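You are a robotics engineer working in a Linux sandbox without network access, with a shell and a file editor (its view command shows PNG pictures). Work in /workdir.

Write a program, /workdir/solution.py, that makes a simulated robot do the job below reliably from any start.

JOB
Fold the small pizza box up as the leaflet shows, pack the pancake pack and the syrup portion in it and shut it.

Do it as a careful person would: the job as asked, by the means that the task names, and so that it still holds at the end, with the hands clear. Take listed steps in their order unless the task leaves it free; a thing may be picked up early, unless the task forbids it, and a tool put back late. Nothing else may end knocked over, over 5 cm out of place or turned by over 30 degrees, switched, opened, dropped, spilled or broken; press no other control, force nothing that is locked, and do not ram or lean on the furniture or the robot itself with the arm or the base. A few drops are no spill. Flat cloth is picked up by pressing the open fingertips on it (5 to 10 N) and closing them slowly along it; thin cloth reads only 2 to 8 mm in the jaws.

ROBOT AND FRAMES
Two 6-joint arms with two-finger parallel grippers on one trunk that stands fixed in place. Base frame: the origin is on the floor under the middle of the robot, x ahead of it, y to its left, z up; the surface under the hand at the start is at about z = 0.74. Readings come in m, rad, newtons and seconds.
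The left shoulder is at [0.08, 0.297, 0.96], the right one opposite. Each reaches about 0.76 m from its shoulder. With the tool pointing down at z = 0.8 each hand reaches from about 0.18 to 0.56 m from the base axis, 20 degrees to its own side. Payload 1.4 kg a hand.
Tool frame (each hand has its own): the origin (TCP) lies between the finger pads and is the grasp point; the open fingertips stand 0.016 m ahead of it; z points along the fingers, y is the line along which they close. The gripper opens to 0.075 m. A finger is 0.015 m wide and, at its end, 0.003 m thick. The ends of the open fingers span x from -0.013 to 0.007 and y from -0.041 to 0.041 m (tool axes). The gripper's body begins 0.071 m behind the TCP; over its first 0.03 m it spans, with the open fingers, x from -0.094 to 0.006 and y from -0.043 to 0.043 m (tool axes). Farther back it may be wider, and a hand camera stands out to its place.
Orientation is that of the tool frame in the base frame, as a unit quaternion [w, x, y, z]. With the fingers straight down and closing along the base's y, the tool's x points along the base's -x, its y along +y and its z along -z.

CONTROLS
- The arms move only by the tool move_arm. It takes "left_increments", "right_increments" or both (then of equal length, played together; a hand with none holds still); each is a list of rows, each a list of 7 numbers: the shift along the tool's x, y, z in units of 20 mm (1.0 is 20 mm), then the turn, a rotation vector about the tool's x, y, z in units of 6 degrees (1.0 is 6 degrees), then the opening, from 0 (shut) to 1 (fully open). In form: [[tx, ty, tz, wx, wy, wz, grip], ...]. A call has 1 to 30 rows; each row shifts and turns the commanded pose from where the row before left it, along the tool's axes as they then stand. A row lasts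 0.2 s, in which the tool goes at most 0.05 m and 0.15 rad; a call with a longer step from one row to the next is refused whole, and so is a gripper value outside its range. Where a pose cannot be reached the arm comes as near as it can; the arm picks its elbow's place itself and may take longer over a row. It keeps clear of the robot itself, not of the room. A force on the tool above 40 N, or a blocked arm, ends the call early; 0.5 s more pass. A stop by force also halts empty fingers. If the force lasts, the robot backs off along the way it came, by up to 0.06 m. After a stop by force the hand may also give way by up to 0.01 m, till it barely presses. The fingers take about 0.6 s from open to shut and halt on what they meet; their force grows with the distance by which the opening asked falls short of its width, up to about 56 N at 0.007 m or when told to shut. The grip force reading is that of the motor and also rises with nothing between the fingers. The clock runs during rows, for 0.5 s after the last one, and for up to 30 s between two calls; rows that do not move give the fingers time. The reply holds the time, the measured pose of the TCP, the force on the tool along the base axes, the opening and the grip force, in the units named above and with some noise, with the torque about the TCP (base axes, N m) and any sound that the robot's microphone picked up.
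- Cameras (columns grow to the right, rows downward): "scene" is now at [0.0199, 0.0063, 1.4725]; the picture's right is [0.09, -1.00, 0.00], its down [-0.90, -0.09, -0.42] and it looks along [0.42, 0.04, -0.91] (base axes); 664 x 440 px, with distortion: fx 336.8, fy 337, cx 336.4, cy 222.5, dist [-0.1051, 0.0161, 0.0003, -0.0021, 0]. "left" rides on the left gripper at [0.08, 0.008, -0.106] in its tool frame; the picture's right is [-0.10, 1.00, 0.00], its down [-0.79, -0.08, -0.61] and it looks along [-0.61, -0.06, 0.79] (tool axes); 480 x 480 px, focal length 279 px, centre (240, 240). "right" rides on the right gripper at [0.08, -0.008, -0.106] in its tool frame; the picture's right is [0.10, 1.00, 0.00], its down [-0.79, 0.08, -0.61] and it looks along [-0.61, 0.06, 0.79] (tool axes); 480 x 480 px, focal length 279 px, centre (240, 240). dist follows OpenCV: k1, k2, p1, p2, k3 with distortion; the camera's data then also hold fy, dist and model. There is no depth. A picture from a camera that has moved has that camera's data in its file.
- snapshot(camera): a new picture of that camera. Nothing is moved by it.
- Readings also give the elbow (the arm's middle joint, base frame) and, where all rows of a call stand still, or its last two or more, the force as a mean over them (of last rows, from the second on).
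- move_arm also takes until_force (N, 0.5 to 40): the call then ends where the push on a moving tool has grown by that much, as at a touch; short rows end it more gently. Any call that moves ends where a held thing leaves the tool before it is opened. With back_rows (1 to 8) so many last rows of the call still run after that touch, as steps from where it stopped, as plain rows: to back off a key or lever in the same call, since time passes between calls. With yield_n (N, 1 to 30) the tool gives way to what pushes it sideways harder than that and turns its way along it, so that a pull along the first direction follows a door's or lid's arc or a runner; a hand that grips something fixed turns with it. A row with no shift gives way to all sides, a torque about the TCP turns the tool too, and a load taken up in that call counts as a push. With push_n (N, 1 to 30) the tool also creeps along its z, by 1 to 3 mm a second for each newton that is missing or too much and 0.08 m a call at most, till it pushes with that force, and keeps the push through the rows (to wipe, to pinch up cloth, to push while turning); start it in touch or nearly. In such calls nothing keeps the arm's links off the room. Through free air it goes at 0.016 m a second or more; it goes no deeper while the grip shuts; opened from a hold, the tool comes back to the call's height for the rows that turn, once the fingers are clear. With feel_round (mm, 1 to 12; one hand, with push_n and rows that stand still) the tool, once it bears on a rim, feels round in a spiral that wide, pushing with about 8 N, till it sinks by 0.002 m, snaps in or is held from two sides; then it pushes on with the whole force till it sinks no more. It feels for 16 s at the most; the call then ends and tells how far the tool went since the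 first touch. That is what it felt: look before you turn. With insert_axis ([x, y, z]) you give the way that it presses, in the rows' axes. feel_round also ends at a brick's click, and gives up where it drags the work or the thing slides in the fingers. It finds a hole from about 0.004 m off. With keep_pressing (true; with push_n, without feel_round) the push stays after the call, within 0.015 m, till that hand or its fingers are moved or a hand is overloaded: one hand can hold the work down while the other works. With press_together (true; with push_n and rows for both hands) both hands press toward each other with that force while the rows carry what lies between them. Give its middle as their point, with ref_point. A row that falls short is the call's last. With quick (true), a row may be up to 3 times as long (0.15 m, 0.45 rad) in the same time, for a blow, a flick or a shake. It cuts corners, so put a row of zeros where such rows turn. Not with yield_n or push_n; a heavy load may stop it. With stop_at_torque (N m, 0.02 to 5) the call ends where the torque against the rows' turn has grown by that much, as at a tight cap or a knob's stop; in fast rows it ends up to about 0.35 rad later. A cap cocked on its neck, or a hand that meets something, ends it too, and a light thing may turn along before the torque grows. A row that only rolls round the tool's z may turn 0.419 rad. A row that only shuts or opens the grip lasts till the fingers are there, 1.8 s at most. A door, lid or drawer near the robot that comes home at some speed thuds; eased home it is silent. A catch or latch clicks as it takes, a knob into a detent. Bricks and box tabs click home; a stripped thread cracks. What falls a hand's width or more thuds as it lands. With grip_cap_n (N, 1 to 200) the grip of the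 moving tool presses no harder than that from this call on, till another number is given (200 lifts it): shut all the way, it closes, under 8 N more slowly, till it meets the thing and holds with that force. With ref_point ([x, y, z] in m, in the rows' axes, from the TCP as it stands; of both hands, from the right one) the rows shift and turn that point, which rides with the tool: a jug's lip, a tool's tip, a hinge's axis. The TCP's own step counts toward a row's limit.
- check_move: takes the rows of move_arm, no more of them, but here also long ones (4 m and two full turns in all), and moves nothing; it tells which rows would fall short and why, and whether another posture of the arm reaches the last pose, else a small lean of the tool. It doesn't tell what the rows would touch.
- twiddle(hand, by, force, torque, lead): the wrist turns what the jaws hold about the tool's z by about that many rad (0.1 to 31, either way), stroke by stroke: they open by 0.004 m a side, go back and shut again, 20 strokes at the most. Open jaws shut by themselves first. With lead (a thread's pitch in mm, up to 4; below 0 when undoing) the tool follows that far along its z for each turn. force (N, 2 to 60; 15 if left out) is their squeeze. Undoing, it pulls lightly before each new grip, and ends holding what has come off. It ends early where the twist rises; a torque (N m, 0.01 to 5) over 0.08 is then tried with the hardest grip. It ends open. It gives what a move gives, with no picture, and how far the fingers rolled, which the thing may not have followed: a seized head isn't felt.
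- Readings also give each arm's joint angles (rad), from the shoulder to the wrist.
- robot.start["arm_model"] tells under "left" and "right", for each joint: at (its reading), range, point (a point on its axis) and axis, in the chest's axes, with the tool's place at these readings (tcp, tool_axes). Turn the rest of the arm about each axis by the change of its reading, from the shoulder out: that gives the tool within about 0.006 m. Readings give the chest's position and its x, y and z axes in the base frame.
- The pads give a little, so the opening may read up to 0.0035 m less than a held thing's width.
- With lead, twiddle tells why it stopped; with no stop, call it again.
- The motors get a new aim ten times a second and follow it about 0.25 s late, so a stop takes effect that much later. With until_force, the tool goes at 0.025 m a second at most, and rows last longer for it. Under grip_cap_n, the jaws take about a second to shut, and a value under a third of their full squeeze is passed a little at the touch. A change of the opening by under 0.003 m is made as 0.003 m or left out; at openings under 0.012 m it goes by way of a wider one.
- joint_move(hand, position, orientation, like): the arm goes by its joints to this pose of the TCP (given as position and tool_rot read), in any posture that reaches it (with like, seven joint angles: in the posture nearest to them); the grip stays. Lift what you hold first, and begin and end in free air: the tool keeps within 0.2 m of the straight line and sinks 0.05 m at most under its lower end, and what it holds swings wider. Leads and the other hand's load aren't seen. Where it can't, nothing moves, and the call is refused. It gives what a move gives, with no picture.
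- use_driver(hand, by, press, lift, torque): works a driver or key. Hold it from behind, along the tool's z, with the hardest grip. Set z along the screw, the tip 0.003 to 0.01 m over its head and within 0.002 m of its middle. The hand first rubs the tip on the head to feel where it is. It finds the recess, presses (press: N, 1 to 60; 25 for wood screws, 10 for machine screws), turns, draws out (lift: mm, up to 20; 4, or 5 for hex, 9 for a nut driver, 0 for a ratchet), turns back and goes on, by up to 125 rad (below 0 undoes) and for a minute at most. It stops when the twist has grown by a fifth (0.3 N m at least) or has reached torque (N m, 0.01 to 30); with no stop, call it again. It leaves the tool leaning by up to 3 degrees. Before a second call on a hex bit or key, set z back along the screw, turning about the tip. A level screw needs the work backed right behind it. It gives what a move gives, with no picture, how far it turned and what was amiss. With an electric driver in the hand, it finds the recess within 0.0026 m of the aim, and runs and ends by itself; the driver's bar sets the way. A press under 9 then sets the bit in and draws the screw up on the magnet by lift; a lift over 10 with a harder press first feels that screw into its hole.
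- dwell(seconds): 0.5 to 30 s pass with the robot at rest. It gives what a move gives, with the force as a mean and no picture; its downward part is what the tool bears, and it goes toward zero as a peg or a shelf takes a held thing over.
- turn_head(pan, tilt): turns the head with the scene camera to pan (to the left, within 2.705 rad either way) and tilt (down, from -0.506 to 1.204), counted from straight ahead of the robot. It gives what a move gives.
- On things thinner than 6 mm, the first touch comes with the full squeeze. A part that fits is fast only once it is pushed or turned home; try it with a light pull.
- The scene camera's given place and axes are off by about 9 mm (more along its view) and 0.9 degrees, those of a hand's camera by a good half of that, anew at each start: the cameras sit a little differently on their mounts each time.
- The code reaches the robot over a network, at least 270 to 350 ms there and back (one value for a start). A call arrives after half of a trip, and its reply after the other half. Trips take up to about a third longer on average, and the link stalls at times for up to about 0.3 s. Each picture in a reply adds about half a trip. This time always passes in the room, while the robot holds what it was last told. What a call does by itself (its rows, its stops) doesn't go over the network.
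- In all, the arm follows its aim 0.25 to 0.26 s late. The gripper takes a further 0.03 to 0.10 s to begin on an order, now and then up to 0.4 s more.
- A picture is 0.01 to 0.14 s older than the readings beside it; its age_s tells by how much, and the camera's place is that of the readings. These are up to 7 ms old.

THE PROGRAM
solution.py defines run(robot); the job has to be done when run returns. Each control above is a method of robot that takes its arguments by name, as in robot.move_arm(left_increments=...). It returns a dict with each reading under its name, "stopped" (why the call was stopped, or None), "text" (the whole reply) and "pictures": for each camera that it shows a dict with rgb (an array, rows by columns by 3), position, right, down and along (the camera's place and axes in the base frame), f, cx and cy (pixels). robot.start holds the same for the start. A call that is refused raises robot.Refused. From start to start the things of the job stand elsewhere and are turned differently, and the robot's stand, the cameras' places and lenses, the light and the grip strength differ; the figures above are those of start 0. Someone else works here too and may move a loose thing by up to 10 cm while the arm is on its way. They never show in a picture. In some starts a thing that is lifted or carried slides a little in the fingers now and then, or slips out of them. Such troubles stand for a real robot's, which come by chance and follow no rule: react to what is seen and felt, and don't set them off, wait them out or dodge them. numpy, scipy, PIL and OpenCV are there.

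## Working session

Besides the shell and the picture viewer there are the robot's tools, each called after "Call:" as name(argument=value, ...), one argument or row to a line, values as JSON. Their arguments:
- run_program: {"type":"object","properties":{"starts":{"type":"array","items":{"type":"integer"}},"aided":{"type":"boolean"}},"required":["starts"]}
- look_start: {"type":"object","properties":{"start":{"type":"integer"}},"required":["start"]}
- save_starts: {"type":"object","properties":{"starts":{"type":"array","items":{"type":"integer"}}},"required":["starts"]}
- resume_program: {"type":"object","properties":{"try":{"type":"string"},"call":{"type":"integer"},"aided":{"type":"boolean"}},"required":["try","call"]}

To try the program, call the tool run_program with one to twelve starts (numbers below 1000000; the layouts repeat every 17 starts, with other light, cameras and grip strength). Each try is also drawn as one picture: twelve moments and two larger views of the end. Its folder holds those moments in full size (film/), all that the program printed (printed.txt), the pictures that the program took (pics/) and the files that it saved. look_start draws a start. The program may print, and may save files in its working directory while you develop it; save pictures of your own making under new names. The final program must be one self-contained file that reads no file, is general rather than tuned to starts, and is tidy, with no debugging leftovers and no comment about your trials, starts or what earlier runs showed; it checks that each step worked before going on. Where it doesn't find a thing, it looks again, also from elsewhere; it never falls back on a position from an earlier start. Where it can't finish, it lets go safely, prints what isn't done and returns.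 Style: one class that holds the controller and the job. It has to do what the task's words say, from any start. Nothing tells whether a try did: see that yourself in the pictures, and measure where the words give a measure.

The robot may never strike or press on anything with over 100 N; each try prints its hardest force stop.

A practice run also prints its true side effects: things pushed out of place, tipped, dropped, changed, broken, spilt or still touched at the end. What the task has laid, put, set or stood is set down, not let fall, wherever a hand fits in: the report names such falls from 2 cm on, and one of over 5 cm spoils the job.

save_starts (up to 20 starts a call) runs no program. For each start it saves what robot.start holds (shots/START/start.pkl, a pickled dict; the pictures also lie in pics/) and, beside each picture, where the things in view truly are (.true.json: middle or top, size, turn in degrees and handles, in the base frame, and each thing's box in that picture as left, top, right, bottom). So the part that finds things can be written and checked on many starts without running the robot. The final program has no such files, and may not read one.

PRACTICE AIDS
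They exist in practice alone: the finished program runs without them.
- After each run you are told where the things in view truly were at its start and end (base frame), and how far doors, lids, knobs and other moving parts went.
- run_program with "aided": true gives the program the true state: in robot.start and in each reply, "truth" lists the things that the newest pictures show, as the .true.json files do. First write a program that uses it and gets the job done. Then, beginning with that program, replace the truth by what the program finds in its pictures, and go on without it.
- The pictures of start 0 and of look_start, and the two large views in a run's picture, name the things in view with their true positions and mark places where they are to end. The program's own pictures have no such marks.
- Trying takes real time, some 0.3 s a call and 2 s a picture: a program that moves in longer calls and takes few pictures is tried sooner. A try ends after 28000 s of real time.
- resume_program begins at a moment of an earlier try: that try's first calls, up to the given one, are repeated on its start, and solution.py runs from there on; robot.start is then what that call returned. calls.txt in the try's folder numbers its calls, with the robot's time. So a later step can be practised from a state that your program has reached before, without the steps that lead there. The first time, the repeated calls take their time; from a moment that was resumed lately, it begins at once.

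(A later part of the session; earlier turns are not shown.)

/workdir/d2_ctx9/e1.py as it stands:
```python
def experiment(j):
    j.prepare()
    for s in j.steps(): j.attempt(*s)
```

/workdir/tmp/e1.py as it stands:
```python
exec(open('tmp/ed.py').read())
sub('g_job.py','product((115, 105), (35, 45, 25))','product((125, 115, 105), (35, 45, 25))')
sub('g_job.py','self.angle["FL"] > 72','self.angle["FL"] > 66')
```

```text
truly, at the end (base frame, m): small pizza box inside top [0.424, 0.082, 0.743], turned 162.0 degrees; small pizza box wall top middle [0.45, 0.163, 0.793], turned to 82.9 degrees (shut 90.0, open 0.0); small pizza box front wall middle [0.451, 0.166, 0.767], turned to 89.6 degrees (shut 90.0, open 0.0); small pizza box inner wall middle [0.449, 0.16, 0.768], turned to 97.5 degrees (shut 90.0, open 0.0); small pizza box lid flap middle [0.448, 0.156, 0.772], turned to 86.7 degrees (shut 90.0, open 0.0); small pizza box right side middle [0.347, 0.109, 0.767], turned to 89.2 degrees (shut 90.0, open 0.0); small pizza box right lid wing middle [0.349, 0.105, 0.773], turned to 87.8 degrees (shut 90.0, open 0.0); small pizza box lid middle [0.422, 0.078, 0.793], turned to 91.8 degrees (shut 90.0, open 0.0)
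truly, parts that move: small pizza box right side turns from 90 (shut) to 0 (open) degrees: -0 at the start, -0 to 138.2 on the way, 89.2 at the end; small pizza box right front ear turns from 90 (shut) to 0 (open) degrees: -0 at the start, -3.6 to 113.6 on the way, 89.6 at the end; small pizza box front wall turns from 90 (shut) to 0 (open) degrees: -0 at the start, -0.1 to 90.5 on the way, 89.6 at the end; small pizza box wall top turns from 90 (shut) to 0 (open) degrees: -0 at the start, -0.3 to 86.9 on the way, 82.9 at the end; small pizza box right back ear turns from 90 (shut) to 0 (open) degrees: 0 at the start, -3.6 to 144.7 on the way, 89.2 at the end; small pizza box inner wall turns from 90 (shut) to 0 (open) degrees: -0 at the start, -0.2 to 111.6 on the way, 97.5 at the end; small pizza box back wall turns from 90 (shut) to 0 (open) degrees: -0 at the start, -0.7 to 90.5 on the way, 88.1 at the end; small pizza box left front ear turns from 90 (shut) to 0 (open) degrees: -0 at the start, -5.1 to 113.1 on the way, 89.6 at the end
packing the pancake pack: a hand was stopped

start 60: the program ran to its end; ended at 1200 s after 458 calls; force stops 0; side effects: none; picture: runs/139_start60/film.png
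truly, at the start (base frame, m): small pizza box middle [0.468, 0.086, 0.741], turned 145.0 degrees; pancake pack middle [0.577, 0.355, 0.751], turned 29.0 degrees; small pizza box inside top [0.467, 0.085, 0.743], turned 145.0 degrees; syrup portion middle [0.444, -0.308, 0.749], turned 153.0 degrees; small pizza box lid flap middle [0.284, -0.177, 0.741], turned to 0.0 degrees (shut 90.0, open 0.0); small pizza box left lid wing middle [0.42, -0.152, 0.741], turned to 0.0 degrees (shut 90.0, open 0.0); small pizza box right front ear middle [0.445, 0.24, 0.741], turned to -0.0 degrees (shut 90.0, open 0.0); small pizza box lid middle [0.343, -0.093, 0.741], turned to -0.0 degrees (shut 90.0, open 0.0)
truly, at the end (base frame, m): small pizza box wall top middle [0.481, 0.181, 0.793], turned to 87.6 degrees (shut 90.0, open 0.0); small pizza box right lid wing middle [0.378, 0.126, 0.772], turned to 87.9 degrees (shut 90.0, open 0.0); small pizza box front wall middle [0.482, 0.184, 0.767], turned to 89.5 degrees (shut 90.0, open 0.0); small pizza box inner wall middle [0.48, 0.178, 0.768], turned to 92.9 degrees (shut 90.0, open 0.0); small pizza box lid flap middle [0.478, 0.174, 0.77], turned to 85.8 degrees (shut 90.0, open 0.0); small pizza box lid middle [0.45, 0.096, 0.792], turned to 92.6 degrees (shut 90.0, open 0.0)
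truly, parts that move: small pizza box lid flap turns from 90 (shut) to 0 (open) degrees: 0 at the start, -4.8 to 106.4 on the way, 85.8 at the end; small pizza box left lid wing turns from 90 (shut) to 0 (open) degrees: 0 at the start, 0 to 120 on the way, 86.9 at the end; small pizza box right front ear turns from 90 (shut) to 0 (open) degrees: -0 at the start, -2.8 to 113.8 on the way, 89.6 at the end; small pizza box lid turns from 90 (shut) to 0 (open) degrees: -0 at the start, -4.7 to 92.6 on the way, 92.6 at the end; small pizza box right side turns from 90 (shut) to 0 (open) degrees: -0 at the start, -0 to 137.3 on the way, 89.3 at the end; small pizza box inner wall turns from 90 (shut) to 0 (open) degrees: -0 at the start, -0.1 to 112.4 on the way, 92.9 at the end; small pizza box wall top turns from 90 (shut) to 0 (open) degrees: -0 at the start, -1 to 90.1 on the way, 87.6 at the end; small pizza box front wall turns from 90 (shut) to 0 (open) degrees: -0 at the start, -0.9 to 90.5 on the way, 89.5 at the end

start 61: the program ran to its end; ended at 1407 s after 554 calls; force stops 0; side effects: none; picture: runs/139_start61/film.png
truly, at the start (base frame, m): small pizza box middle [0.443, 0.169, 0.741], turned 154.0 degrees; pancake pack middle [0.477, 0.473, 0.751], turned 40.0 degrees; small pizza box inside top [0.442, 0.168, 0.743], turned 154.0 degrees; syrup portion middle [0.381, -0.21, 0.749], turned 176.0 degrees; small pizza box right lid wing middle [0.259, 0.01, 0.741], turned to 0.0 degrees (shut 90.0, open 0.0); small pizza box lid middle [0.348, -0.028, 0.741], turned to 0.0 degrees (shut 90.0, open 0.0); small pizza box lid flap middle [0.304, -0.121, 0.741], turned to 0.0 degrees (shut 90.0, open 0.0); small pizza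 box right back ear middle [0.298, 0.115, 0.741], turned to 0.0 degrees (shut 90.0, open 0.0); small pizza box back wall middle [0.394, 0.068, 0.741], turned to -0.0 degrees (shut 90.0, open 0.0); small pizza box left lid wing middle [0.434, -0.073, 0.741], turned to 0.0 degrees (shut 90.0, open 0.0); small pizza box right side middle [0.346, 0.216, 0.741], turned to -0.0 degrees (shut 90.0, open 0.0); small pizza box right front ear middle [0.395, 0.317, 0.741], turned to -0.0 degrees (shut 90.0, open 0.0); small pizza box left back ear middle [0.491, 0.022, 0.741], turned to 0.0 degrees (shut 90.0, open 0.0); small pizza box front wall middle [0.491, 0.271, 0.741], turned to -0.0 degrees (shut 90.0, open 0.0); small pizza box wall top middle [0.504, 0.297, 0.741], turned to -0.0 degrees (shut 90.0, open 0.0); small pizza box inner wall middle [0.516, 0.322, 0.741], turned to -0.0 degrees (shut 90.0, open 0.0)
truly, at the end (base frame, m): small pizza box middle [0.401, 0.176, 0.741], turned 169.0 degrees; small pizza box wall top middle [0.416, 0.258, 0.793], turned to 79.3 degrees (shut 90.0, open 0.0); small pizza box front wall middle [0.417, 0.261, 0.767], turned to 89.6 degrees (shut 90.0, open 0.0); small pizza box lid flap middle [0.415, 0.251, 0.772], turned to 87.2 degrees (shut 90.0, open 0.0); small pizza box inner wall middle [0.416, 0.255, 0.769], turned to 101.0 degrees (shut 90.0, open 0.0); small pizza box right lid wing middle [0.324, 0.188, 0.773], turned to 87.8 degrees (shut 90.0, open 0.0); small pizza box right side middle [0.32, 0.191, 0.767], turned to 89.2 degrees (shut 90.0, open 0.0); small pizza box lid middle [0.4, 0.17, 0.793], turned to 91.3 degrees (shut 90.0, open 0.0); small pizza box left side middle [0.481, 0.161, 0.767], turned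 to 89.2 degrees (shut 90.0, open 0.0)
truly, parts that move: small pizza box right lid wing turns from 90 (shut) to 0 (open) degrees: 0 at the start, 0 to 121.4 on the way, 87.8 at the end; small pizza box lid turns from 90 (shut) to 0 (open) degrees: 0 at the start, -2.4 to 91.3 on the way, 91.3 at the end; small pizza box lid flap turns from 90 (shut) to 0 (open) degrees: 0 at the start, -4.9 to 105.3 on the way, 87.2 at the end; small pizza box right back ear turns from 90 (shut) to 0 (open) degrees: 0 at the start, -3.4 to 142.8 on the way, 89.3 at the end; small pizza box back wall turns from 90 (shut) to 0 (open) degrees: -0 at the start, -1.1 to 90.5 on the way, 88.5 at the end; small pizza box left lid wing turns from 90 (shut) to 0 (open) degrees: 0 at the start, -0.1 to 119.6 on the way, 87.8 at the end; small pizza box right side turns from 90 (shut) to 0 (open) degrees: -0 at the start, -0 to 137.6 on the way, 89.2 at the end; small pizza box right front ear turns from 90 (shut) to 0 (open) degrees: -0 at the start, -3.4 to 113.9 on the way, 89.6 at the end

start 62: the program ran to its end; ended at 1181 s after 482 calls; force stops 0; side effects: none; picture: runs/139_start62/film.png
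truly, at the start (base frame, m): small pizza box middle [0.362, -0.01, 0.741], turned 14.0 degrees; pancake pack middle [0.491, 0.346, 0.751], turned 150.0 degrees; small pizza box inside top [0.361, -0.008, 0.743], turned 14.0 degrees; syrup portion middle [0.427, -0.378, 0.749], turned 17.0 degrees; small pizza box back wall middle [0.334, 0.099, 0.741], turned to -0.0 degrees (shut 90.0, open 0.0); small pizza box lid middle [0.307, 0.202, 0.741], turned to 0.0 degrees (shut 90.0, open 0.0); small pizza box left back ear middle [0.23, 0.072, 0.741], turned to 0.0 degrees (shut 90.0, open 0.0); small pizza box right back ear middle [0.438, 0.125, 0.741], turned to 0.0 degrees (shut 90.0, open 0.0); small pizza box left lid wing middle [0.213, 0.182, 0.741], turned to 0.0 degrees (shut 90.0, open 0.0); small pizza box left front ear middle [0.286, -0.145, 0.741], turned to -0.0 degrees (shut 90.0, open 0.0); small pizza box right lid wing middle [0.4, 0.23, 0.741], turned to 0.0 degrees (shut 90.0, open 0.0); small pizza box front wall middle [0.39, -0.119, 0.741], turned to -0.0 degrees (shut 90.0, open 0.0); small pizza box wall top middle [0.397, -0.147, 0.741], turned to -0.0 degrees (shut 90.0, open 0.0); small pizza box left side middle [0.258, -0.037, 0.741], turned to -0.0 degrees (shut 90.0, open 0.0); small pizza box inner wall middle [0.404, -0.174, 0.741], turned to -0.0 degrees (shut 90.0, open 0.0); small pizza box right side middle [0.465, 0.017, 0.741], turned to -0.0 degrees (shut 90.0, open 0.0)
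truly, at the end (base frame, m): small pizza box middle [0.411, -0.198, 0.741], turned 12.0 degrees; small pizza box left front ear middle [0.378, -0.29, 0.767], turned to 89.6 degrees (shut 90.0, open 0.0); small pizza box wall top middle [0.429, -0.279, 0.793], turned to 83.9 degrees (shut 90.0, open 0.0); small pizza box front wall middle [0.43, -0.282, 0.767], turned to 89.5 degrees (shut 90.0, open 0.0); small pizza box lid flap middle [0.427, -0.272, 0.772], turned to 87.9 degrees (shut 90.0, open 0.0); small pizza box inner wall middle [0.428, -0.276, 0.768], turned to 96.5 degrees (shut 90.0, open 0.0); small pizza box left lid wing middle [0.335, -0.212, 0.773], turned to 87.8 degrees (shut 90.0, open 0.0); small pizza box left side middle [0.331, -0.215, 0.767], turned to 89.2 degrees (shut 90.0, open 0.0); small pizza box lid middle [0.41, -0.192, 0.793], turned to 90.8 degrees (shut 90.0, open 0.0); small pizza box right side middle [0.491, -0.18, 0.767], turned to 89.2 degrees (shut 90.0, open 0.0); small pizza box back wall middle [0.392, -0.113, 0.767], turned to 89.1 degrees (shut 90.0, open 0.0)
truly, parts that move: small pizza box back wall turns from 90 (shut) to 0 (open) degrees: -0 at the start, -1.4 to 90.5 on the way, 89.1 at the end; small pizza box lid turns from 90 (shut) to 0 (open) degrees: 0 at the start, -4.9 to 90.8 on the way, 90.8 at the end; small pizza box left back ear turns from 90 (shut) to 0 (open) degrees: 0 at the start, -3.7 to 147.9 on the way, 89.2 at the end; small pizza box right back ear turns from 90 (shut) to 0 (open) degrees: 0 at the start, -2 to 141.3 on the way, 88.1 at the end; small pizza box left lid wing turns from 90 (shut) to 0 (open) degrees: 0 at the start, 0 to 128.1 on the way, 87.8 at the end; small pizza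 box left front ear turns from 90 (shut) to 0 (open) degrees: -0 at the start, -3.6 to 114.1 on the way, 89.6 at the end; small pizza box right lid wing turns from 90 (shut) to 0 (open) degrees: 0 at the start, 0 to 112 on the way, 87.8 at the end; small pizza box front wall turns from 90 (shut) to 0 (open) degrees: -0 at the start, -0.2 to 90.5 on the way, 89.5 at the end
shutting the lid: the lid has caught

start 66: the program ran to its end; ended at 1250 s after 499 calls; force stops 2, the hardest at 40 N; side effects: none; picture: runs/139_start66/film.png
truly, at the start (base frame, m): small pizza box middle [0.366, 0.077, 0.741], turned -177.0 degrees; pancake pack middle [0.451, 0.386, 0.751], turned 76.0 degrees; small pizza box inside top [0.366, 0.075, 0.743], turned -177.0 degrees; syrup portion middle [0.339, -0.407, 0.749], turned 131.0 degrees; small pizza box right front ear middle [0.252, 0.183, 0.741], turned to -0.0 degrees (shut 90.0, open 0.0); small pizza box front wall middle [0.359, 0.189, 0.741], turned to -0.0 degrees (shut 90.0, open 0.0); small pizza box right side middle [0.259, 0.071, 0.741], turned to -0.0 degrees (shut 90.0, open 0.0); small pizza box wall top middle [0.358, 0.218, 0.741], turned to -0.0 degrees (shut 90.0, open 0.0); small pizza box inner wall middle [0.356, 0.246, 0.741], turned to -0.0 degrees (shut 90.0, open 0.0); small pizza box left front ear middle [0.466, 0.195, 0.741], turned to -0.0 degrees (shut 90.0, open 0.0); small pizza box left side middle [0.473, 0.083, 0.741], turned to -0.0 degrees (shut 90.0, open 0.0); small pizza box right back ear middle [0.265, -0.041, 0.741], turned to 0.0 degrees (shut 90.0, open 0.0); small pizza box back wall middle [0.372, -0.035, 0.741], turned to -0.0 degrees (shut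 90.0, open 0.0); small pizza box lid flap middle [0.384, -0.244, 0.741], turned to 0.0 degrees (shut 90.0, open 0.0); small pizza box left back ear middle [0.479, -0.029, 0.741], turned to 0.0 degrees (shut 90.0, open 0.0); small pizza box right lid wing middle [0.282, -0.151, 0.741], turned to 0.0 degrees (shut 90.0, open 0.0)
truly, at the end (base frame, m): small pizza box middle [0.376, 0.129, 0.741], turned 169.0 degrees; small pizza box wall top middle [0.391, 0.211, 0.793], turned to 83.5 degrees (shut 90.0, open 0.0); small pizza box front wall middle [0.392, 0.214, 0.767], turned to 89.5 degrees (shut 90.0, open 0.0); small pizza box lid flap middle [0.39, 0.203, 0.772], turned to 86.5 degrees (shut 90.0, open 0.0); small pizza box right side middle [0.296, 0.144, 0.767], turned to 89.2 degrees (shut 90.0, open 0.0)
truly, parts that move: small pizza box right front ear turns from 90 (shut) to 0 (open) degrees: -0 at the start, -0.1 to 97 on the way, 89.6 at the end; small pizza box front wall turns from 90 (shut) to 0 (open) degrees: -0 at the start, -1.3 to 90.5 on the way, 89.5 at the end; small pizza box right side turns from 90 (shut) to 0 (open) degrees: -0 at the start, -0 to 123.6 on the way, 89.2 at the end; small pizza box wall top turns from 90 (shut) to 0 (open) degrees: -0 at the start, -0.2 to 84.8 on the way, 83.5 at the end; small pizza box inner wall turns from 90 (shut) to 0 (open) degrees: -0 at the start, -0 to 115.5 on the way, 97 at the end; small pizza box left front ear turns from 90 (shut) to 0 (open) degrees: -0 at the start, -3.2 to 113.6 on the way, 89.6 at the end; small pizza box left side turns from 90 (shut) to 0 (open) degrees: -0 at the start, -0 to 137.7 on the way, 89.2 at the end; small pizza box right back ear turns from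 90 (shut) to 0 (open) degrees: 0 at the start, -0.3 to 143.8 on the way, 89.3 at the end
folding the first side up: a hand was stopped
folding the second side up: a hand was stopped

start 67: the program ran to its end; ended at 1121 s after 458 calls; force stops 0; side effects: none; picture: runs/139_start67/film.png
truly, at the start (base frame, m): small pizza box middle [0.512, 0.012, 0.741], turned 151.0 degrees; pancake pack middle [0.557, 0.365, 0.751], turned 176.0 degrees; small pizza box inside top [0.511, 0.01, 0.743], turned 151.0 degrees; syrup portion middle [0.565, -0.329, 0.749], turned -49.0 degrees; small pizza box lid flap middle [0.357, -0.27, 0.741], turned to 0.0 degrees (shut 90.0, open 0.0); small pizza box left lid wing middle [0.49, -0.23, 0.741], turned to 0.0 degrees (shut 90.0, open 0.0); small pizza box lid middle [0.406, -0.181, 0.741], turned to 0.0 degrees (shut 90.0, open 0.0); small pizza box right lid wing middle [0.32, -0.137, 0.741], turned to 0.0 degrees (shut 90.0, open 0.0)
truly, at the end (base frame, m): small pizza box inside top [0.416, 0.089, 0.743], turned 165.0 degrees; small pizza box wall top middle [0.438, 0.172, 0.793], turned to 87.8 degrees (shut 90.0, open 0.0); small pizza box front wall middle [0.439, 0.175, 0.767], turned to 89.5 degrees (shut 90.0, open 0.0); small pizza box inner wall middle [0.438, 0.168, 0.768], turned to 92.1 degrees (shut 90.0, open 0.0); small pizza box lid flap middle [0.436, 0.164, 0.771], turned to 87.1 degrees (shut 90.0, open 0.0); small pizza box right side middle [0.338, 0.112, 0.767], turned to 89.2 degrees (shut 90.0, open 0.0); small pizza box right lid wing middle [0.341, 0.108, 0.773], turned to 87.8 degrees (shut 90.0, open 0.0); small pizza box lid middle [0.415, 0.085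, 0.792], turned to 91.9 degrees (shut 90.0, open 0.0)
truly, parts that move: small pizza box lid flap turns from 90 (shut) to 0 (open) degrees: 0 at the start, -24.5 to 108.5 on the way, 87.1 at the end; small pizza box left lid wing turns from 90 (shut) to 0 (open) degrees: 0 at the start, 0 to 114.5 on the way, 87.8 at the end; small pizza box lid turns from 90 (shut) to 0 (open) degrees: 0 at the start, -2.4 to 91.9 on the way, 91.9 at the end; small pizza box right lid wing turns from 90 (shut) to 0 (open) degrees: 0 at the start, 0 to 120.7 on the way, 87.8 at the end; small pizza box right front ear turns from 90 (shut) to 0 (open) degrees: -0 at the start, -3.3 to 95.3 on the way, 89.6 at the end; small pizza box right side turns from 90 (shut) to 0 (open) degrees: -0 at the start, -0 to 137.8 on the way, 89.2 at the end; small pizza box front wall turns from 90 (shut) to 0 (open) degrees: -0 at the start, -0.1 to 90.5 on the way, 89.5 at the end; small pizza box wall top turns from 90 (shut) to 0 (open) degrees: -0 at the start, -0.2 to 90.7 on the way, 87.8 at the end
```

```bash
cd /workdir; wc -l d2/*.py; cat d2/b.sh; cat d2/e1.py; cat d2/y_dev.py
```

```text
   147 d2/a_geom.py
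    82 d2/b_path.py
    13 d2/blk.py
    48 d2/c_card.py
   306 d2/c_vision.py
   302 d2/c_ways.py
   222 d2/d_ctl.py
     3 d2/e1.py
     3 d2/e2.py
     5 d2/e3.py
    11 d2/e4.py
     7 d2/e5.py
   225 d2/e_see.py
   157 d2/f_plan.py
   539 d2/g_job.py
    13 d2/lg.py
    11 d2/m.py
    18 d2/ovl.py
    98 d2/y_dev.py
    22 d2/zoff.py
  2232 total
#!/bin/bash
cd /workdir; cat d2/[a-y]_*.py d2/$1.py > solution.py; python3 -c "import ast;ast.parse(open('solution.py').read())"
def experiment(j):
    j.let_go()
    for s in j.steps(): j.attempt(*s)

import pickle,time
np.set_printoptions(precision=0,suppress=True,linewidth=200)
SHORT={'right side':'RS','left side':'LS','right front ear':'RF','left front ear':'LF','right back ear':'RB','left back ear':'LB','front wall':'FW','wall top':'WT','inner wall':'IW','back wall':'BW','lid':'LID','right lid wing':'RW','left lid wing':'LW','lid flap':'FL'}
def out(*a): open('out.txt','a').write(' '.join(map(str,a)).replace('. ',' ').replace('.]',']').replace('np.float64','').replace('np.int64','')+'\n')
def I(v): return '['+' '.join(str(int(round(x))) for x in v)+']'
QUIET=True
CAMS=('scene','left','right')
class Dev(PizzaBoxJob):
    def __init__(s,robot):
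        s.logs=[]; s.T={k:0 for k in SHORT.values()}; s.tr={}; s.ncall=0; s.fresh=set(); s.front,s.back=HANDS
        class Rb:
            start=robot.start if len(robot.start.get('pictures',()))==3 else pickle.load(open('/workdir/shots/15/start.pkl','rb')); Refused=robot.Refused
            def __getattr__(_,k):
                def f(**a):
                    r=getattr(robot,k)(**a); s.ncall+=1; s.absorb(r); s.last=r; return r
                return f
        s.absorb(robot.start)
        PizzaBoxJob.__init__(s,Rb())
    def absorb(s,r):
        s.fresh=set()
        for t in r.get('truth') or []:
            n=t['name'].replace('small pizza box ',''); s.tr[n]=t; s.fresh.add(SHORT.get(n,n))
            if n in SHORT: s.T[SHORT[n]]=t['now']
    def trueangles(s):
        sw={'RS':'LS','RF':'LF','RB':'LB','RW':'LW'}; sw.update({v:k for k,v in sw.items()})
        return dict(s.T) if s.front=='left' else {sw.get(k,k):v for k,v in s.T.items()}
    def truebox(s):
        t=s.tr['small pizza box']; return vec(t['centre'][0]*1000,t['centre'][1]*1000,TABLE),turn(Z,t['yaw'])*(1 if s.front=='left' else vec(-1,1,1))
    def memo(s): return pickle.loads(pickle.dumps({k:v for k,v in vars(s).items() if k not in('robot','logs','reply','last') and not callable(v)}))
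    def look(s,name):
        v=PizzaBoxJob.look(s,name)
        s.logs.append(dict(cam=name,n=s.ncall,pic=s.last['pictures'][name],r={k:x for k,x in s.reply.items() if k not in('pictures','truth','arm_model','text')},memo=s.memo()))
        return v
    def calibrate(s,views):
        PizzaBoxJob.calibrate(s,views)
        if not s.tr: return
        c,C=s.truebox(); Q=s.box[1]@C.T; s.gauge=(s.box[0]-Q@c,Q); out('gauge',I(s.box[0]-c),'chi2 %.1f'%(s.debug**2).mean(),len(views))
    def mapped(s,p,R): return s.gauge[0]+s.gauge[1]@p,s.gauge[1]@R
    def truething(s,n): t=s.tr[n]; return s.mapped(vec(t['centre'][0]*1000,t['centre'][1]*1000,TABLE),turn(Z,t['yaw']))
    def see(s,least=.62,**guess):
        s.angle.update(guess); s.worked.update(guess); s.guess=guess; k=len(s.logs); was=s.box[0]
        try: views=PizzaBoxJob.see(s,least,**guess)
        except Mishap: out('   see[%d]'%s.ncall,s.state(),'sh%.2f'%s.share,'ERR lost'); raise
        fr=set().union(*[l['memo']['fresh'] for l in s.logs[k:]]); s.logs.append(dict(n=s.ncall,memo=s.memo(),r=s.logs[-1]['r'],seen=1)); bad=''
        if s.tr:
            if s.front!='left': fr={ {'R':'L','L':'R'}[k[0]]+k[1] if k in('RS','LS','RF','LF','RB','LB','RW','LW') else k for k in fr}
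            box=s.mapped(*s.truebox()); A=s.trueangles(); d=(s.box[0]-box[0])@box[1]; Q=box[1].T@s.box[1]; dy=np.degrees(np.arctan2(Q[1,0],Q[0,0]))
            e={k:s.angle[k]-A[k] for k in A if k in fr}
            if 'IW' in e: e['IW']+=s.angle['WT']-A['WT']
            e.pop('WT',0); bad=' '.join('%s%+d'%kv for kv in e.items() if abs(kv[1])>5)
            if 'small pizza box' in fr and (np.abs(d).max()>3 or abs(dy)>1.2): bad+=' d%s y%.1f'%(I(d[:2]),dy)
            for n in s.things:
                d=np.linalg.norm(s.things[n][0]-s.truething(n)[0])
                if n in fr and d>12: bad+=' %s%d'%(n[:3],d)
        if np.linalg.norm(was-s.box[0])>12: bad+=' MOVED%d'%np.linalg.norm(was-s.box[0])
        if guess or bad or s.share<.8: out('   see[%d]'%s.ncall,s.state() if s.tr else ' '.join('%s%.0f'%(k,v) for k,v in s.angle.items() if abs(v)>3),'sh%.2f'%s.share,'ERR '+bad if bad else '')
        return views
    def spot(s,name,view,pose,reach,in_box=False):
        r=PizzaBoxJob.spot(s,name,view,pose,reach,in_box)
        if reach!=130: s.spots=getattr(s,'spots',[])+['%s%s%.2f'%(view['name'][0],'B' if in_box else 'T',r[0])]
        return r
    def find(s,name,views):
        s.spots=[]; PizzaBoxJob.find(s,name,views); p=s.goods()[name][0]
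        out('  # inbox' if name in s.packed else '  # found',name[:3],I((p-s.box[0])@s.box[1]),' '.join(s.spots),'err%d'%np.linalg.norm(p-s.truething(name)[0]) if name in s.tr and hasattr(s,'gauge') else '')
    def state(s):
        t=s.tr.get('small pizza box')
        if not t: return ''
        return 'box%s y%.0f%s '%(I(s.truebox()[0][:2]),t['yaw'],' t%s z%s'%(t['tilt'],t['centre'][2]) if t['tilt'] else '')+' '.join('%s%.0f'%(k,v) for k,v in s.trueangles().items() if abs(v)>1.9)
    def note(s,*a): out('  #',*a)
    def audit(s,rows):
        m=s.margins(rows); bad={('%s %s'%(k[0][0],k[1]) if k!='arms' else k):int(v) for k,v in m.items() if v<5}
        if bad: out('  tight',bad)
    def show(s,rows,tag,halted):
        r=s.reply; s.logs.append(dict(tag=tag,n=s.ncall,memo=s.memo(),r={k:v for k,v in r.items() if k not in('pictures','truth','text')}))
        if tag in('','travel') and not halted and 'heard' not in r: return
        o='%s[%d]'%(tag,s.ncall); c,B=s.box
        for h in rows:
            p,R=s.pose(h); o+=' %s%s e%s F%s'%(h[0],I((p-c)@B),I((p-s.aim[h][0])@B),I(-vec(*r[h+'_ft_force'])@B))
            if s.width(h)>.5: o+=' w%.0f/%.0f'%(s.width(h),r[h+'_finger_force'])
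            e=np.degrees(logm(R@s.aim[h][1].T))@B
            if abs(e).max()>2.5: o+=' r'+I(e)
        ex=[(k[:25],str(r[k])[:70]) for k in r if k not in s.robot.start and not any(w in k for w in('allow','mean','so far','truth','stopped'))]
        out(o,'|',s.state(),ex or '',(r['stopped'] or '')[:70])
    def resume(s,run,n):
        import glob
        l=[l for l in pickle.load(open(sorted(glob.glob('/workdir/runs/%s*/log.pkl'%run),key=len)[0],'rb')) if l['n']<=n][-1]
        vars(s).update(l['memo']); s.worked=l['memo'].get('worked') or {k for k,v in s.angle.items() if abs(v)>2.5}; s.calibrated=True; s.locked=bool(s.locked); s.shut=False; s.angle={k:float(v) for k,v in s.angle.items()}; s.inset=l['memo'].get('inset',19); s.nip=l['memo'].get('nip',0); s.clicks=getattr(s,'clicks',0); s.wanted=getattr(s,'wanted',None); s.ncall=n; s.reply=l['r']
    def save(s): pickle.dump(s.logs,open('log.pkl','wb'))
def run(robot):
    j=Dev(robot); t=time.time()
    try: experiment(j)
    except Unfinished as e: out('UNFINISHED',e)
    except Exception: import traceback; out(''.join(traceback.format_exc().splitlines(True)[-9:]))
    finally: out('END robot %.0f s, real %.0f s, cpu %.0f s, calls %d'%(j.reply['time_s'],time.time()-t,time.process_time(),j.ncall)); j.save()
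    if QUIET:
        try: j.show=j.audit=j.note=lambda *a:0; j.let_go(); robot.turn_head(pan=2.5,tilt=-.4)
        except Exception: pass
```

```bash
cd /workdir; cat d2/a_geom.py d2/b_path.py d2/c_card.py
```

```text
"""Folds a small pizza box, packs it and shuts it. Lengths are in mm, angles in degrees unless named rad."""
import collections
import contextlib
import itertools
import re

import cv2
import numpy as np
from scipy.optimize import least_squares
from scipy.sparse import coo_matrix
from scipy.sparse.csgraph import dijkstra
from scipy.spatial import cKDTree
from scipy.spatial.transform import Rotation

X, Y, Z = np.eye(3)
TABLE = 740.0


def vec(*v):
    return np.array(v, float)


def unit(v):
    return v / (np.linalg.norm(v, axis=-1, keepdims=True) + 1e-12)


def expm(rad):
    return Rotation.from_rotvec(np.reshape(rad, (-1, 3))).as_matrix().reshape(*np.shape(rad), 3)


def logm(R):
    return Rotation.from_matrix(R).as_rotvec()


def turn(axis, deg):
    return expm(np.multiply.outer(np.radians(deg), axis))


def wrap(deg):
    return (deg + 180) % 360 - 180


def down(heading, pitch=0, roll=0):
    """Tool axes with the fingers down, leaning by pitch toward heading and by roll to its left."""
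    return turn(Z, heading) @ turn(Y, -pitch) @ turn(X, roll) @ np.diag([-1.0, 1, -1])


def apply(R, v):
    return (R @ v[..., None])[..., 0]


# ---- The arms. Joint angles are counted from: upper arm upright, forearm and tool straight ahead.
FOOT = {"left": vec(60, 300, 960), "right": vec(60, -300, 960)}
SHOULDER, UPPER, FORE, WRIST = vec(20, 0, 0), vec(0, 0, 264), vec(245, 0, 60), vec(74, 0, 0)
HAND = vec(44, 0, 182.3)  # from the wrist to between the fingertips, in tool axes
TIP = vec(0, 0, 16)  # from the TCP to the same place
TOOL_AHEAD = np.array([[0.0, 0, 1], [0, 1, 0], [-1, 0, 0]])
LIMITS = np.radians([[-145, -88, -88, -88, -88, -118], [145, 118, 85, 88, 88, 118]])
STIFFNESS = vec(80, 80, 80, 10, 10, 10) * 1000  # N mm per rad
# Spheres round the arm: link (upper arm, forearm, wrist, hand from the fingertips), centre, radius.
ARM = [(0, 0, 0, 60, 48), (0, 0, 0, 160, 48), (0, 4, 0, 278, 61), (1, 32, 0, 54, 45), (1, 101, 0, 53, 48), (1, 182, 0, 67, 57),
       (1, 242, 0, 60, 50), (2, 34, 0, 10, 40), (2, 62, 0, 56, 46), (2, 55, 0, 8, 46)]
GUARD = np.array(ARM + [(3, -51, 0, -143, 33), (3, -25, 0, -88, 51), (3, -81, 55, -86, 9), (3, -81, -55, -86, 9), (3, 76, 0, -140, 20),
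                        (3, -11, 27, -37, 19), (3, -11, -27, -37, 19)], float)  # as the robot sees it when it keeps clear of itself
HULL = np.array(ARM + [(3, -46, 0, -150, 35), (3, -48, 0, -112, 32), (3, -90, 30, -104, 18), (3, -90, -30, -104, 18), (3, -45, 32, -102, 15),
                       (3, -45, -32, -102, 15), (3, -5, 32, -100, 13), (3, -5, -32, -100, 13), (3, 88, 0, -131, 25), (3, 40, 0, -142, 12),
                       (3, -20, 0, -68, 20)], float)
FINGERS = np.array([(0, 1, -6, 7), (-6, 4, -28, 11), (-14, 8, -52, 16), (-42, 16, -84, 12)], float)  # from the jaw's face
RADII = np.r_[HULL[:, 4], FINGERS[:, 3], FINGERS[:, 3]]


def forward(hand, q):
    """Places and axes of the four links, and the joints' points and axes, for joint angles q (rad)."""
    about = lambda axis, i: expm(q[..., i, None] * axis)
    trunk = about(Z, 0)
    upper = trunk @ about(Y, 1)
    fore = upper @ about(Y, 2)
    wrist = fore @ about(Y, 3)
    tool = wrist @ about(Z, 4) @ about(X, 5) @ TOOL_AHEAD
    p1 = FOOT[hand] + trunk @ SHOULDER
    p2 = p1 + upper @ UPPER
    p3 = p2 + fore @ FORE
    p4 = p3 + wrist @ WRIST
    links = [(p1, upper), (p2, fore), (p3, wrist), (p4 + tool @ HAND, tool)]
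    points = np.stack([FOOT[hand] + 0 * p1, p1, p2, p3, p4, p4], -2)
    axes = np.stack([trunk[..., 2]] + [trunk[..., 1]] * 3 + [wrist[..., 2], tool[..., 2]], -2)
    return links, points, axes


def inverse(hand, p, R):
    """Joint angles (rad) for a fingertip pose, and how many mm the stretched arm has to spare."""
    w = p - R @ HAND - FOOT[hand]
    q1 = np.arctan2(w[..., 1], w[..., 0])
    M = expm(-q1[..., None] * Z) @ R @ TOOL_AHEAD.T
    pitch = np.arctan2(-M[..., 2, 0], M[..., 0, 0])
    r = np.hypot(w[..., 0], w[..., 1]) - SHOULDER[0] - WRIST[0] * np.cos(pitch)
    z = w[..., 2] + WRIST[0] * np.sin(pitch)
    a, b, d = UPPER[2], np.linalg.norm(FORE), np.hypot(r, z)
    q2 = np.arctan2(r, z) - np.arccos(np.clip((a * a + d * d - b * b) / (2 * a * d), -1, 1))
    q3 = np.arccos(np.clip((d * d - a * a - b * b) / (2 * a * b), -1, 1)) - np.arctan2(FORE[0], FORE[2])
    q5, q6 = np.arcsin(np.clip(M[..., 1, 0], -1, 1)), np.arctan2(-M[..., 1, 2], M[..., 1, 1])
    return np.stack([q1, q2, q3, pitch - q2 - q3, q5, q6], -1), a + b - d


def wound_up(hand, q, wrench):
    """The joint angles to command so that the soft arm, held at q, bears on the work with this force and moment."""
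    (*_, (tip, _)), points, axes = forward(hand, q)
    return q + (apply(np.cross(axes, tip[..., None, :] - points), wrench[..., :3]) + apply(axes, wrench[..., 3:])) / STIFFNESS


def centres(links, spheres):
    return [links[int(s[0])][0] + links[int(s[0])][1] @ s[1:4] for s in spheres]


def guard(hand, q):
    return np.stack(centres(forward(hand, q)[0], GUARD), -2)


def hull(hand, p, R, width):
    """The centres of the spheres round the arm and its fingers."""
    balls = centres(forward(hand, inverse(hand, p, R)[0])[0][:3] + [(p, R)], HULL)
    balls += [p + R @ (s[:3] * (1, side, 1)) + R[..., 1] * side * np.asarray(width)[..., None] / 2 for side in (1, -1) for s in FINGERS]
    return np.stack(balls, -2)


# An arm's flaws are the shifts of its foot, its joints' readings (rad) and its fingertips. Besides, it leans and sags.
USUAL_FLAWS = {hand: np.r_[2, -2 * side, -0.8, np.radians([0, -0.5, 0.55, 0, 0, 0]), 0, 0, 0] for hand, side in (("left", 1), ("right", -1))}
LEAN, SAG = turn(Y, -0.88), np.radians([0, 0.25, 0.05, 0.53, 0.64, 1.72]) / 1000


def sag(hand, q):
    (*_, (p, R)), points, axes = forward(hand, q)
    return SAG * (np.cross((p + R @ vec(-30, 0, -110))[..., None, :] - points, -9.81 * Z) * axes).sum(-1)


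def true_pose(hand, flaws, p, R):
    """Where the fingertips truly are when they are read at this pose."""
    q = inverse(hand, p, R)[0]
    p, R = forward(hand, q + flaws[3:9] + sag(hand, q))[0][3]
    return FOOT[hand] + flaws[:3] + (p + R @ flaws[9:] - FOOT[hand]) @ LEAN.T, LEAN @ R


def motor_angles(hand, flaws, p, R):
    """The joint readings at which the fingertips truly have this pose, and the reach to spare."""
    R = LEAN.T @ R
    q, spare = inverse(hand, FOOT[hand] + (p - FOOT[hand] - flaws[:3]) @ LEAN - R @ flaws[9:], R)
    return q - flaws[3:9] - sag(hand, q), spare

def step(p=None, R=None, **more):
    """A waypoint: the point `at` of the tool goes to p (or by `by`), bearing on the work with F and M."""
    return {k: v for k, v in dict(more, p=p, R=R).items() if v is not None}


def mirroring(axes):
    return vec(1, np.sign(np.linalg.det(axes)), 1)


def sample(start, steps, frame):
    """Rows (fingertip place, axes, wrench, opening) in the room for waypoints in a frame, which may be a mirrored one."""
    origin, axes = frame
    p, R, wrench, width = start
    rows, mirror = [], mirroring(axes)
    for s in steps:
        at = mirror * s.get("at", 0)
        R1 = axes @ s["R"] * mirror if "R" in s else R
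        a = p + R @ at
        b = origin + axes @ s["p"] if "p" in s else a + axes @ s.get("by", 0 * X)
        force = axes @ s.get("F", 0 * X)
        wrench1 = np.r_[force, np.cross(R1 @ at, force) + mirror[1] * axes @ s.get("M", 0 * X)]
        width, spin = s.get("width", width), logm(R.T @ R1)
        n = s.get("rows") or int(np.ceil(max(1, np.linalg.norm(b - a) / s.get("speed", 40), np.linalg.norm(spin) / 0.12,
                                             np.linalg.norm(force - wrench[:3]) / 4)))
        share = np.arange(1, n + 1)[:, None] / n
        for u, Q in zip(share, R @ expm(share * spin)):
            rows.append((a + (b - a) * u - Q @ at, Q, wrench + (wrench1 - wrench) * u, width))
        p, R, wrench, width = rows[-1]
    return rows


def columns(rows, n, which=range(4)):
    """Rows as arrays, the last one repeated till there are n."""
    return [np.array([row[i] for row in rows + rows[-1:] * (n - len(rows))]) for i in which]


def extremes(rows, n=9):
    """The few rows that differ most from each other."""
    marks = np.array([np.r_[p, 200 * R[:, 2], 100 * R[:, 1], 5 * wrench[:3]] for p, R, wrench, _ in rows])
    chosen, gaps = [], np.linalg.norm(marks - marks.mean(0), axis=1)
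    for _ in range(min(n, len(rows))):
        chosen.append(gaps.argmax())
        gaps = np.linalg.norm(marks[:, None] - marks[chosen], axis=2).min(1)
    return [rows[i] for i in chosen]


def hinge(out, angle):
    """Direction along a panel that has risen by angle from pointing `out`, and its upper face's normal."""
    c, s = np.cos(np.radians(angle)), np.sin(np.radians(angle))
    return out * c + Z * s, Z * c - out * s


ROOM = (0 * X, np.eye(3))
TABLE_TOP = (vec(420, 0, TABLE), np.eye(3))
HANDS = ("left", "right")
OPEN = 75.0
TRAY_GRIP, SOFT_GRIP = 20, 5  # newtons
# The sides from which a hand's camera is aimed at things: swing, pitch and roll.
VIEWPOINTS = (0, 10, 0), (60, 10, 0), (35, 28, -25), (0, 10, -35), (-60, 10, 0), (-35, 28, 25), (0, 10, 35), (0, -15, 0), (0, 35, 0)
INSET = 19  # how far inside a crease a finger pins the card
NIPS = (13, 20), (13, 24), (21, 20)  # the squeeze and the press with which an edge is prised up, one after the other till it rises
# The angles of the back wall and the lid at which the wings are pushed in: for a stiff lid, and for one that has been lowered before.
AJAR = {False: (90, 18), True: (59, 43)}


# A manoeuvre: the hand that does it, a function that gives the parts of its path, that function's choices of arguments,
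# and how many of the parts are done while the other hand holds the box (None for all).
Way = collections.namedtuple("Way", "hand make options held", defaults=[None])


def product(*choices):
    return list(itertools.product(*choices))


class Mishap(Exception):
    """A step went wrong and may be tried again."""


class Unfinished(Exception):
    """The job cannot go on."""


# ---- The blank. Its frame has x toward the right side, y toward the lid and z up from the table.
def mirrored(points):
    return [(-x, y) for x, y in reversed(points)]


def symmetric(points):
    return points + mirrored(points)


SIDE = [(81.5, -83.2), (132.1, -83.2), (132.1, 83.2), (81.5, 83.2)]
BACK_EAR = [(84.5, 83.2), (130.2, 83.2), (130.2, 123), (120, 142), (84.5, 142)]
FRONT_EAR = [(x, -y) for x, y in reversed(BACK_EAR)]
WING = [(77.2, 144), (88, 147.5), (98, 155), (109, 170), (119.5, 192), (119.5, 277), (77.2, 293)]
# For each panel: the one it hangs on, a point of its crease, the way it points when flat, and its outline.
PANELS = {
    "floor": (None, None, None, symmetric([(81.5, -86.5), (81.5, 86.5)])),
    "RS": ("floor", (81.5, 0), X, SIDE), "LS": ("floor", (-81.5, 0), -X, mirrored(SIDE)),
    "RF": ("RS", (0, -83.2), -Y, FRONT_EAR), "LF": ("LS", (0, -83.2), -Y, mirrored(FRONT_EAR)),
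    "RB": ("RS", (0, 83.2), Y, BACK_EAR), "LB": ("LS", (0, 83.2), Y, mirrored(BACK_EAR)),
    "FW": ("floor", (0, -86.5), -Y, symmetric([(82.5, -137.5), (82.5, -86.5)])),
    "WT": ("FW", (0, -137.5), -Y, symmetric([(78.5, -144.4), (78.5, -137.5)])),
    "IW": ("WT", (0, -144.4), -Y, symmetric([(27, -192.4), (28, -195.4), (60, -195.4), (61.5, -192.4), (75.5, -192.4), (78.5, -144.4)])),
    "BW": ("floor", (0, 86.5), Y, symmetric([(81.5, 86.5), (81.5, 137.6)])),
    "LID": ("BW", (0, 137.6), Y, symmetric([(77.2, 137.6), (77.2, 300.7)])),
    "RW": ("LID", (77.2, 0), X, WING), "LW": ("LID", (-77.2, 0), -X, mirrored(WING)),
    "FL": ("LID", (0, 300.7), Y, symmetric([(71, 300.7), (60, 343)]))}


def placements(angle, box):
    """Where each panel's flat coordinates go, as a shift and a rotation, for these crease angles."""
    placed = {"floor": box}
    for name, (parent, point, out, _) in PANELS.items():
        if parent:
            (t, R), p, Q = placed[parent], vec(*point, 1.5), turn(np.cross(out, Z), angle[name])
            placed[name] = t + R @ (p - Q @ p), R @ Q
    return placed


def scatter(outline, gap=14):
    """Points all over a convex outline."""
    corners = np.c_[outline, np.full(len(outline), 1.5)]
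    rim = np.concatenate([np.linspace(a, b, 2 + int(np.linalg.norm(b - a) / gap))[:-1] for a, b in zip(corners, np.roll(corners, -1, 0))])
    grid = np.mgrid[-140:140:2 * gap, -200:350:2 * gap, 1.5:2].reshape(3, -1).T
    return np.r_[rim, [p for p in grid if cv2.pointPolygonTest(np.float32(outline), p[:2], False) > 0] or rim[:1]]


CARD = {name: scatter(panel[3]) for name, panel in PANELS.items()}
```

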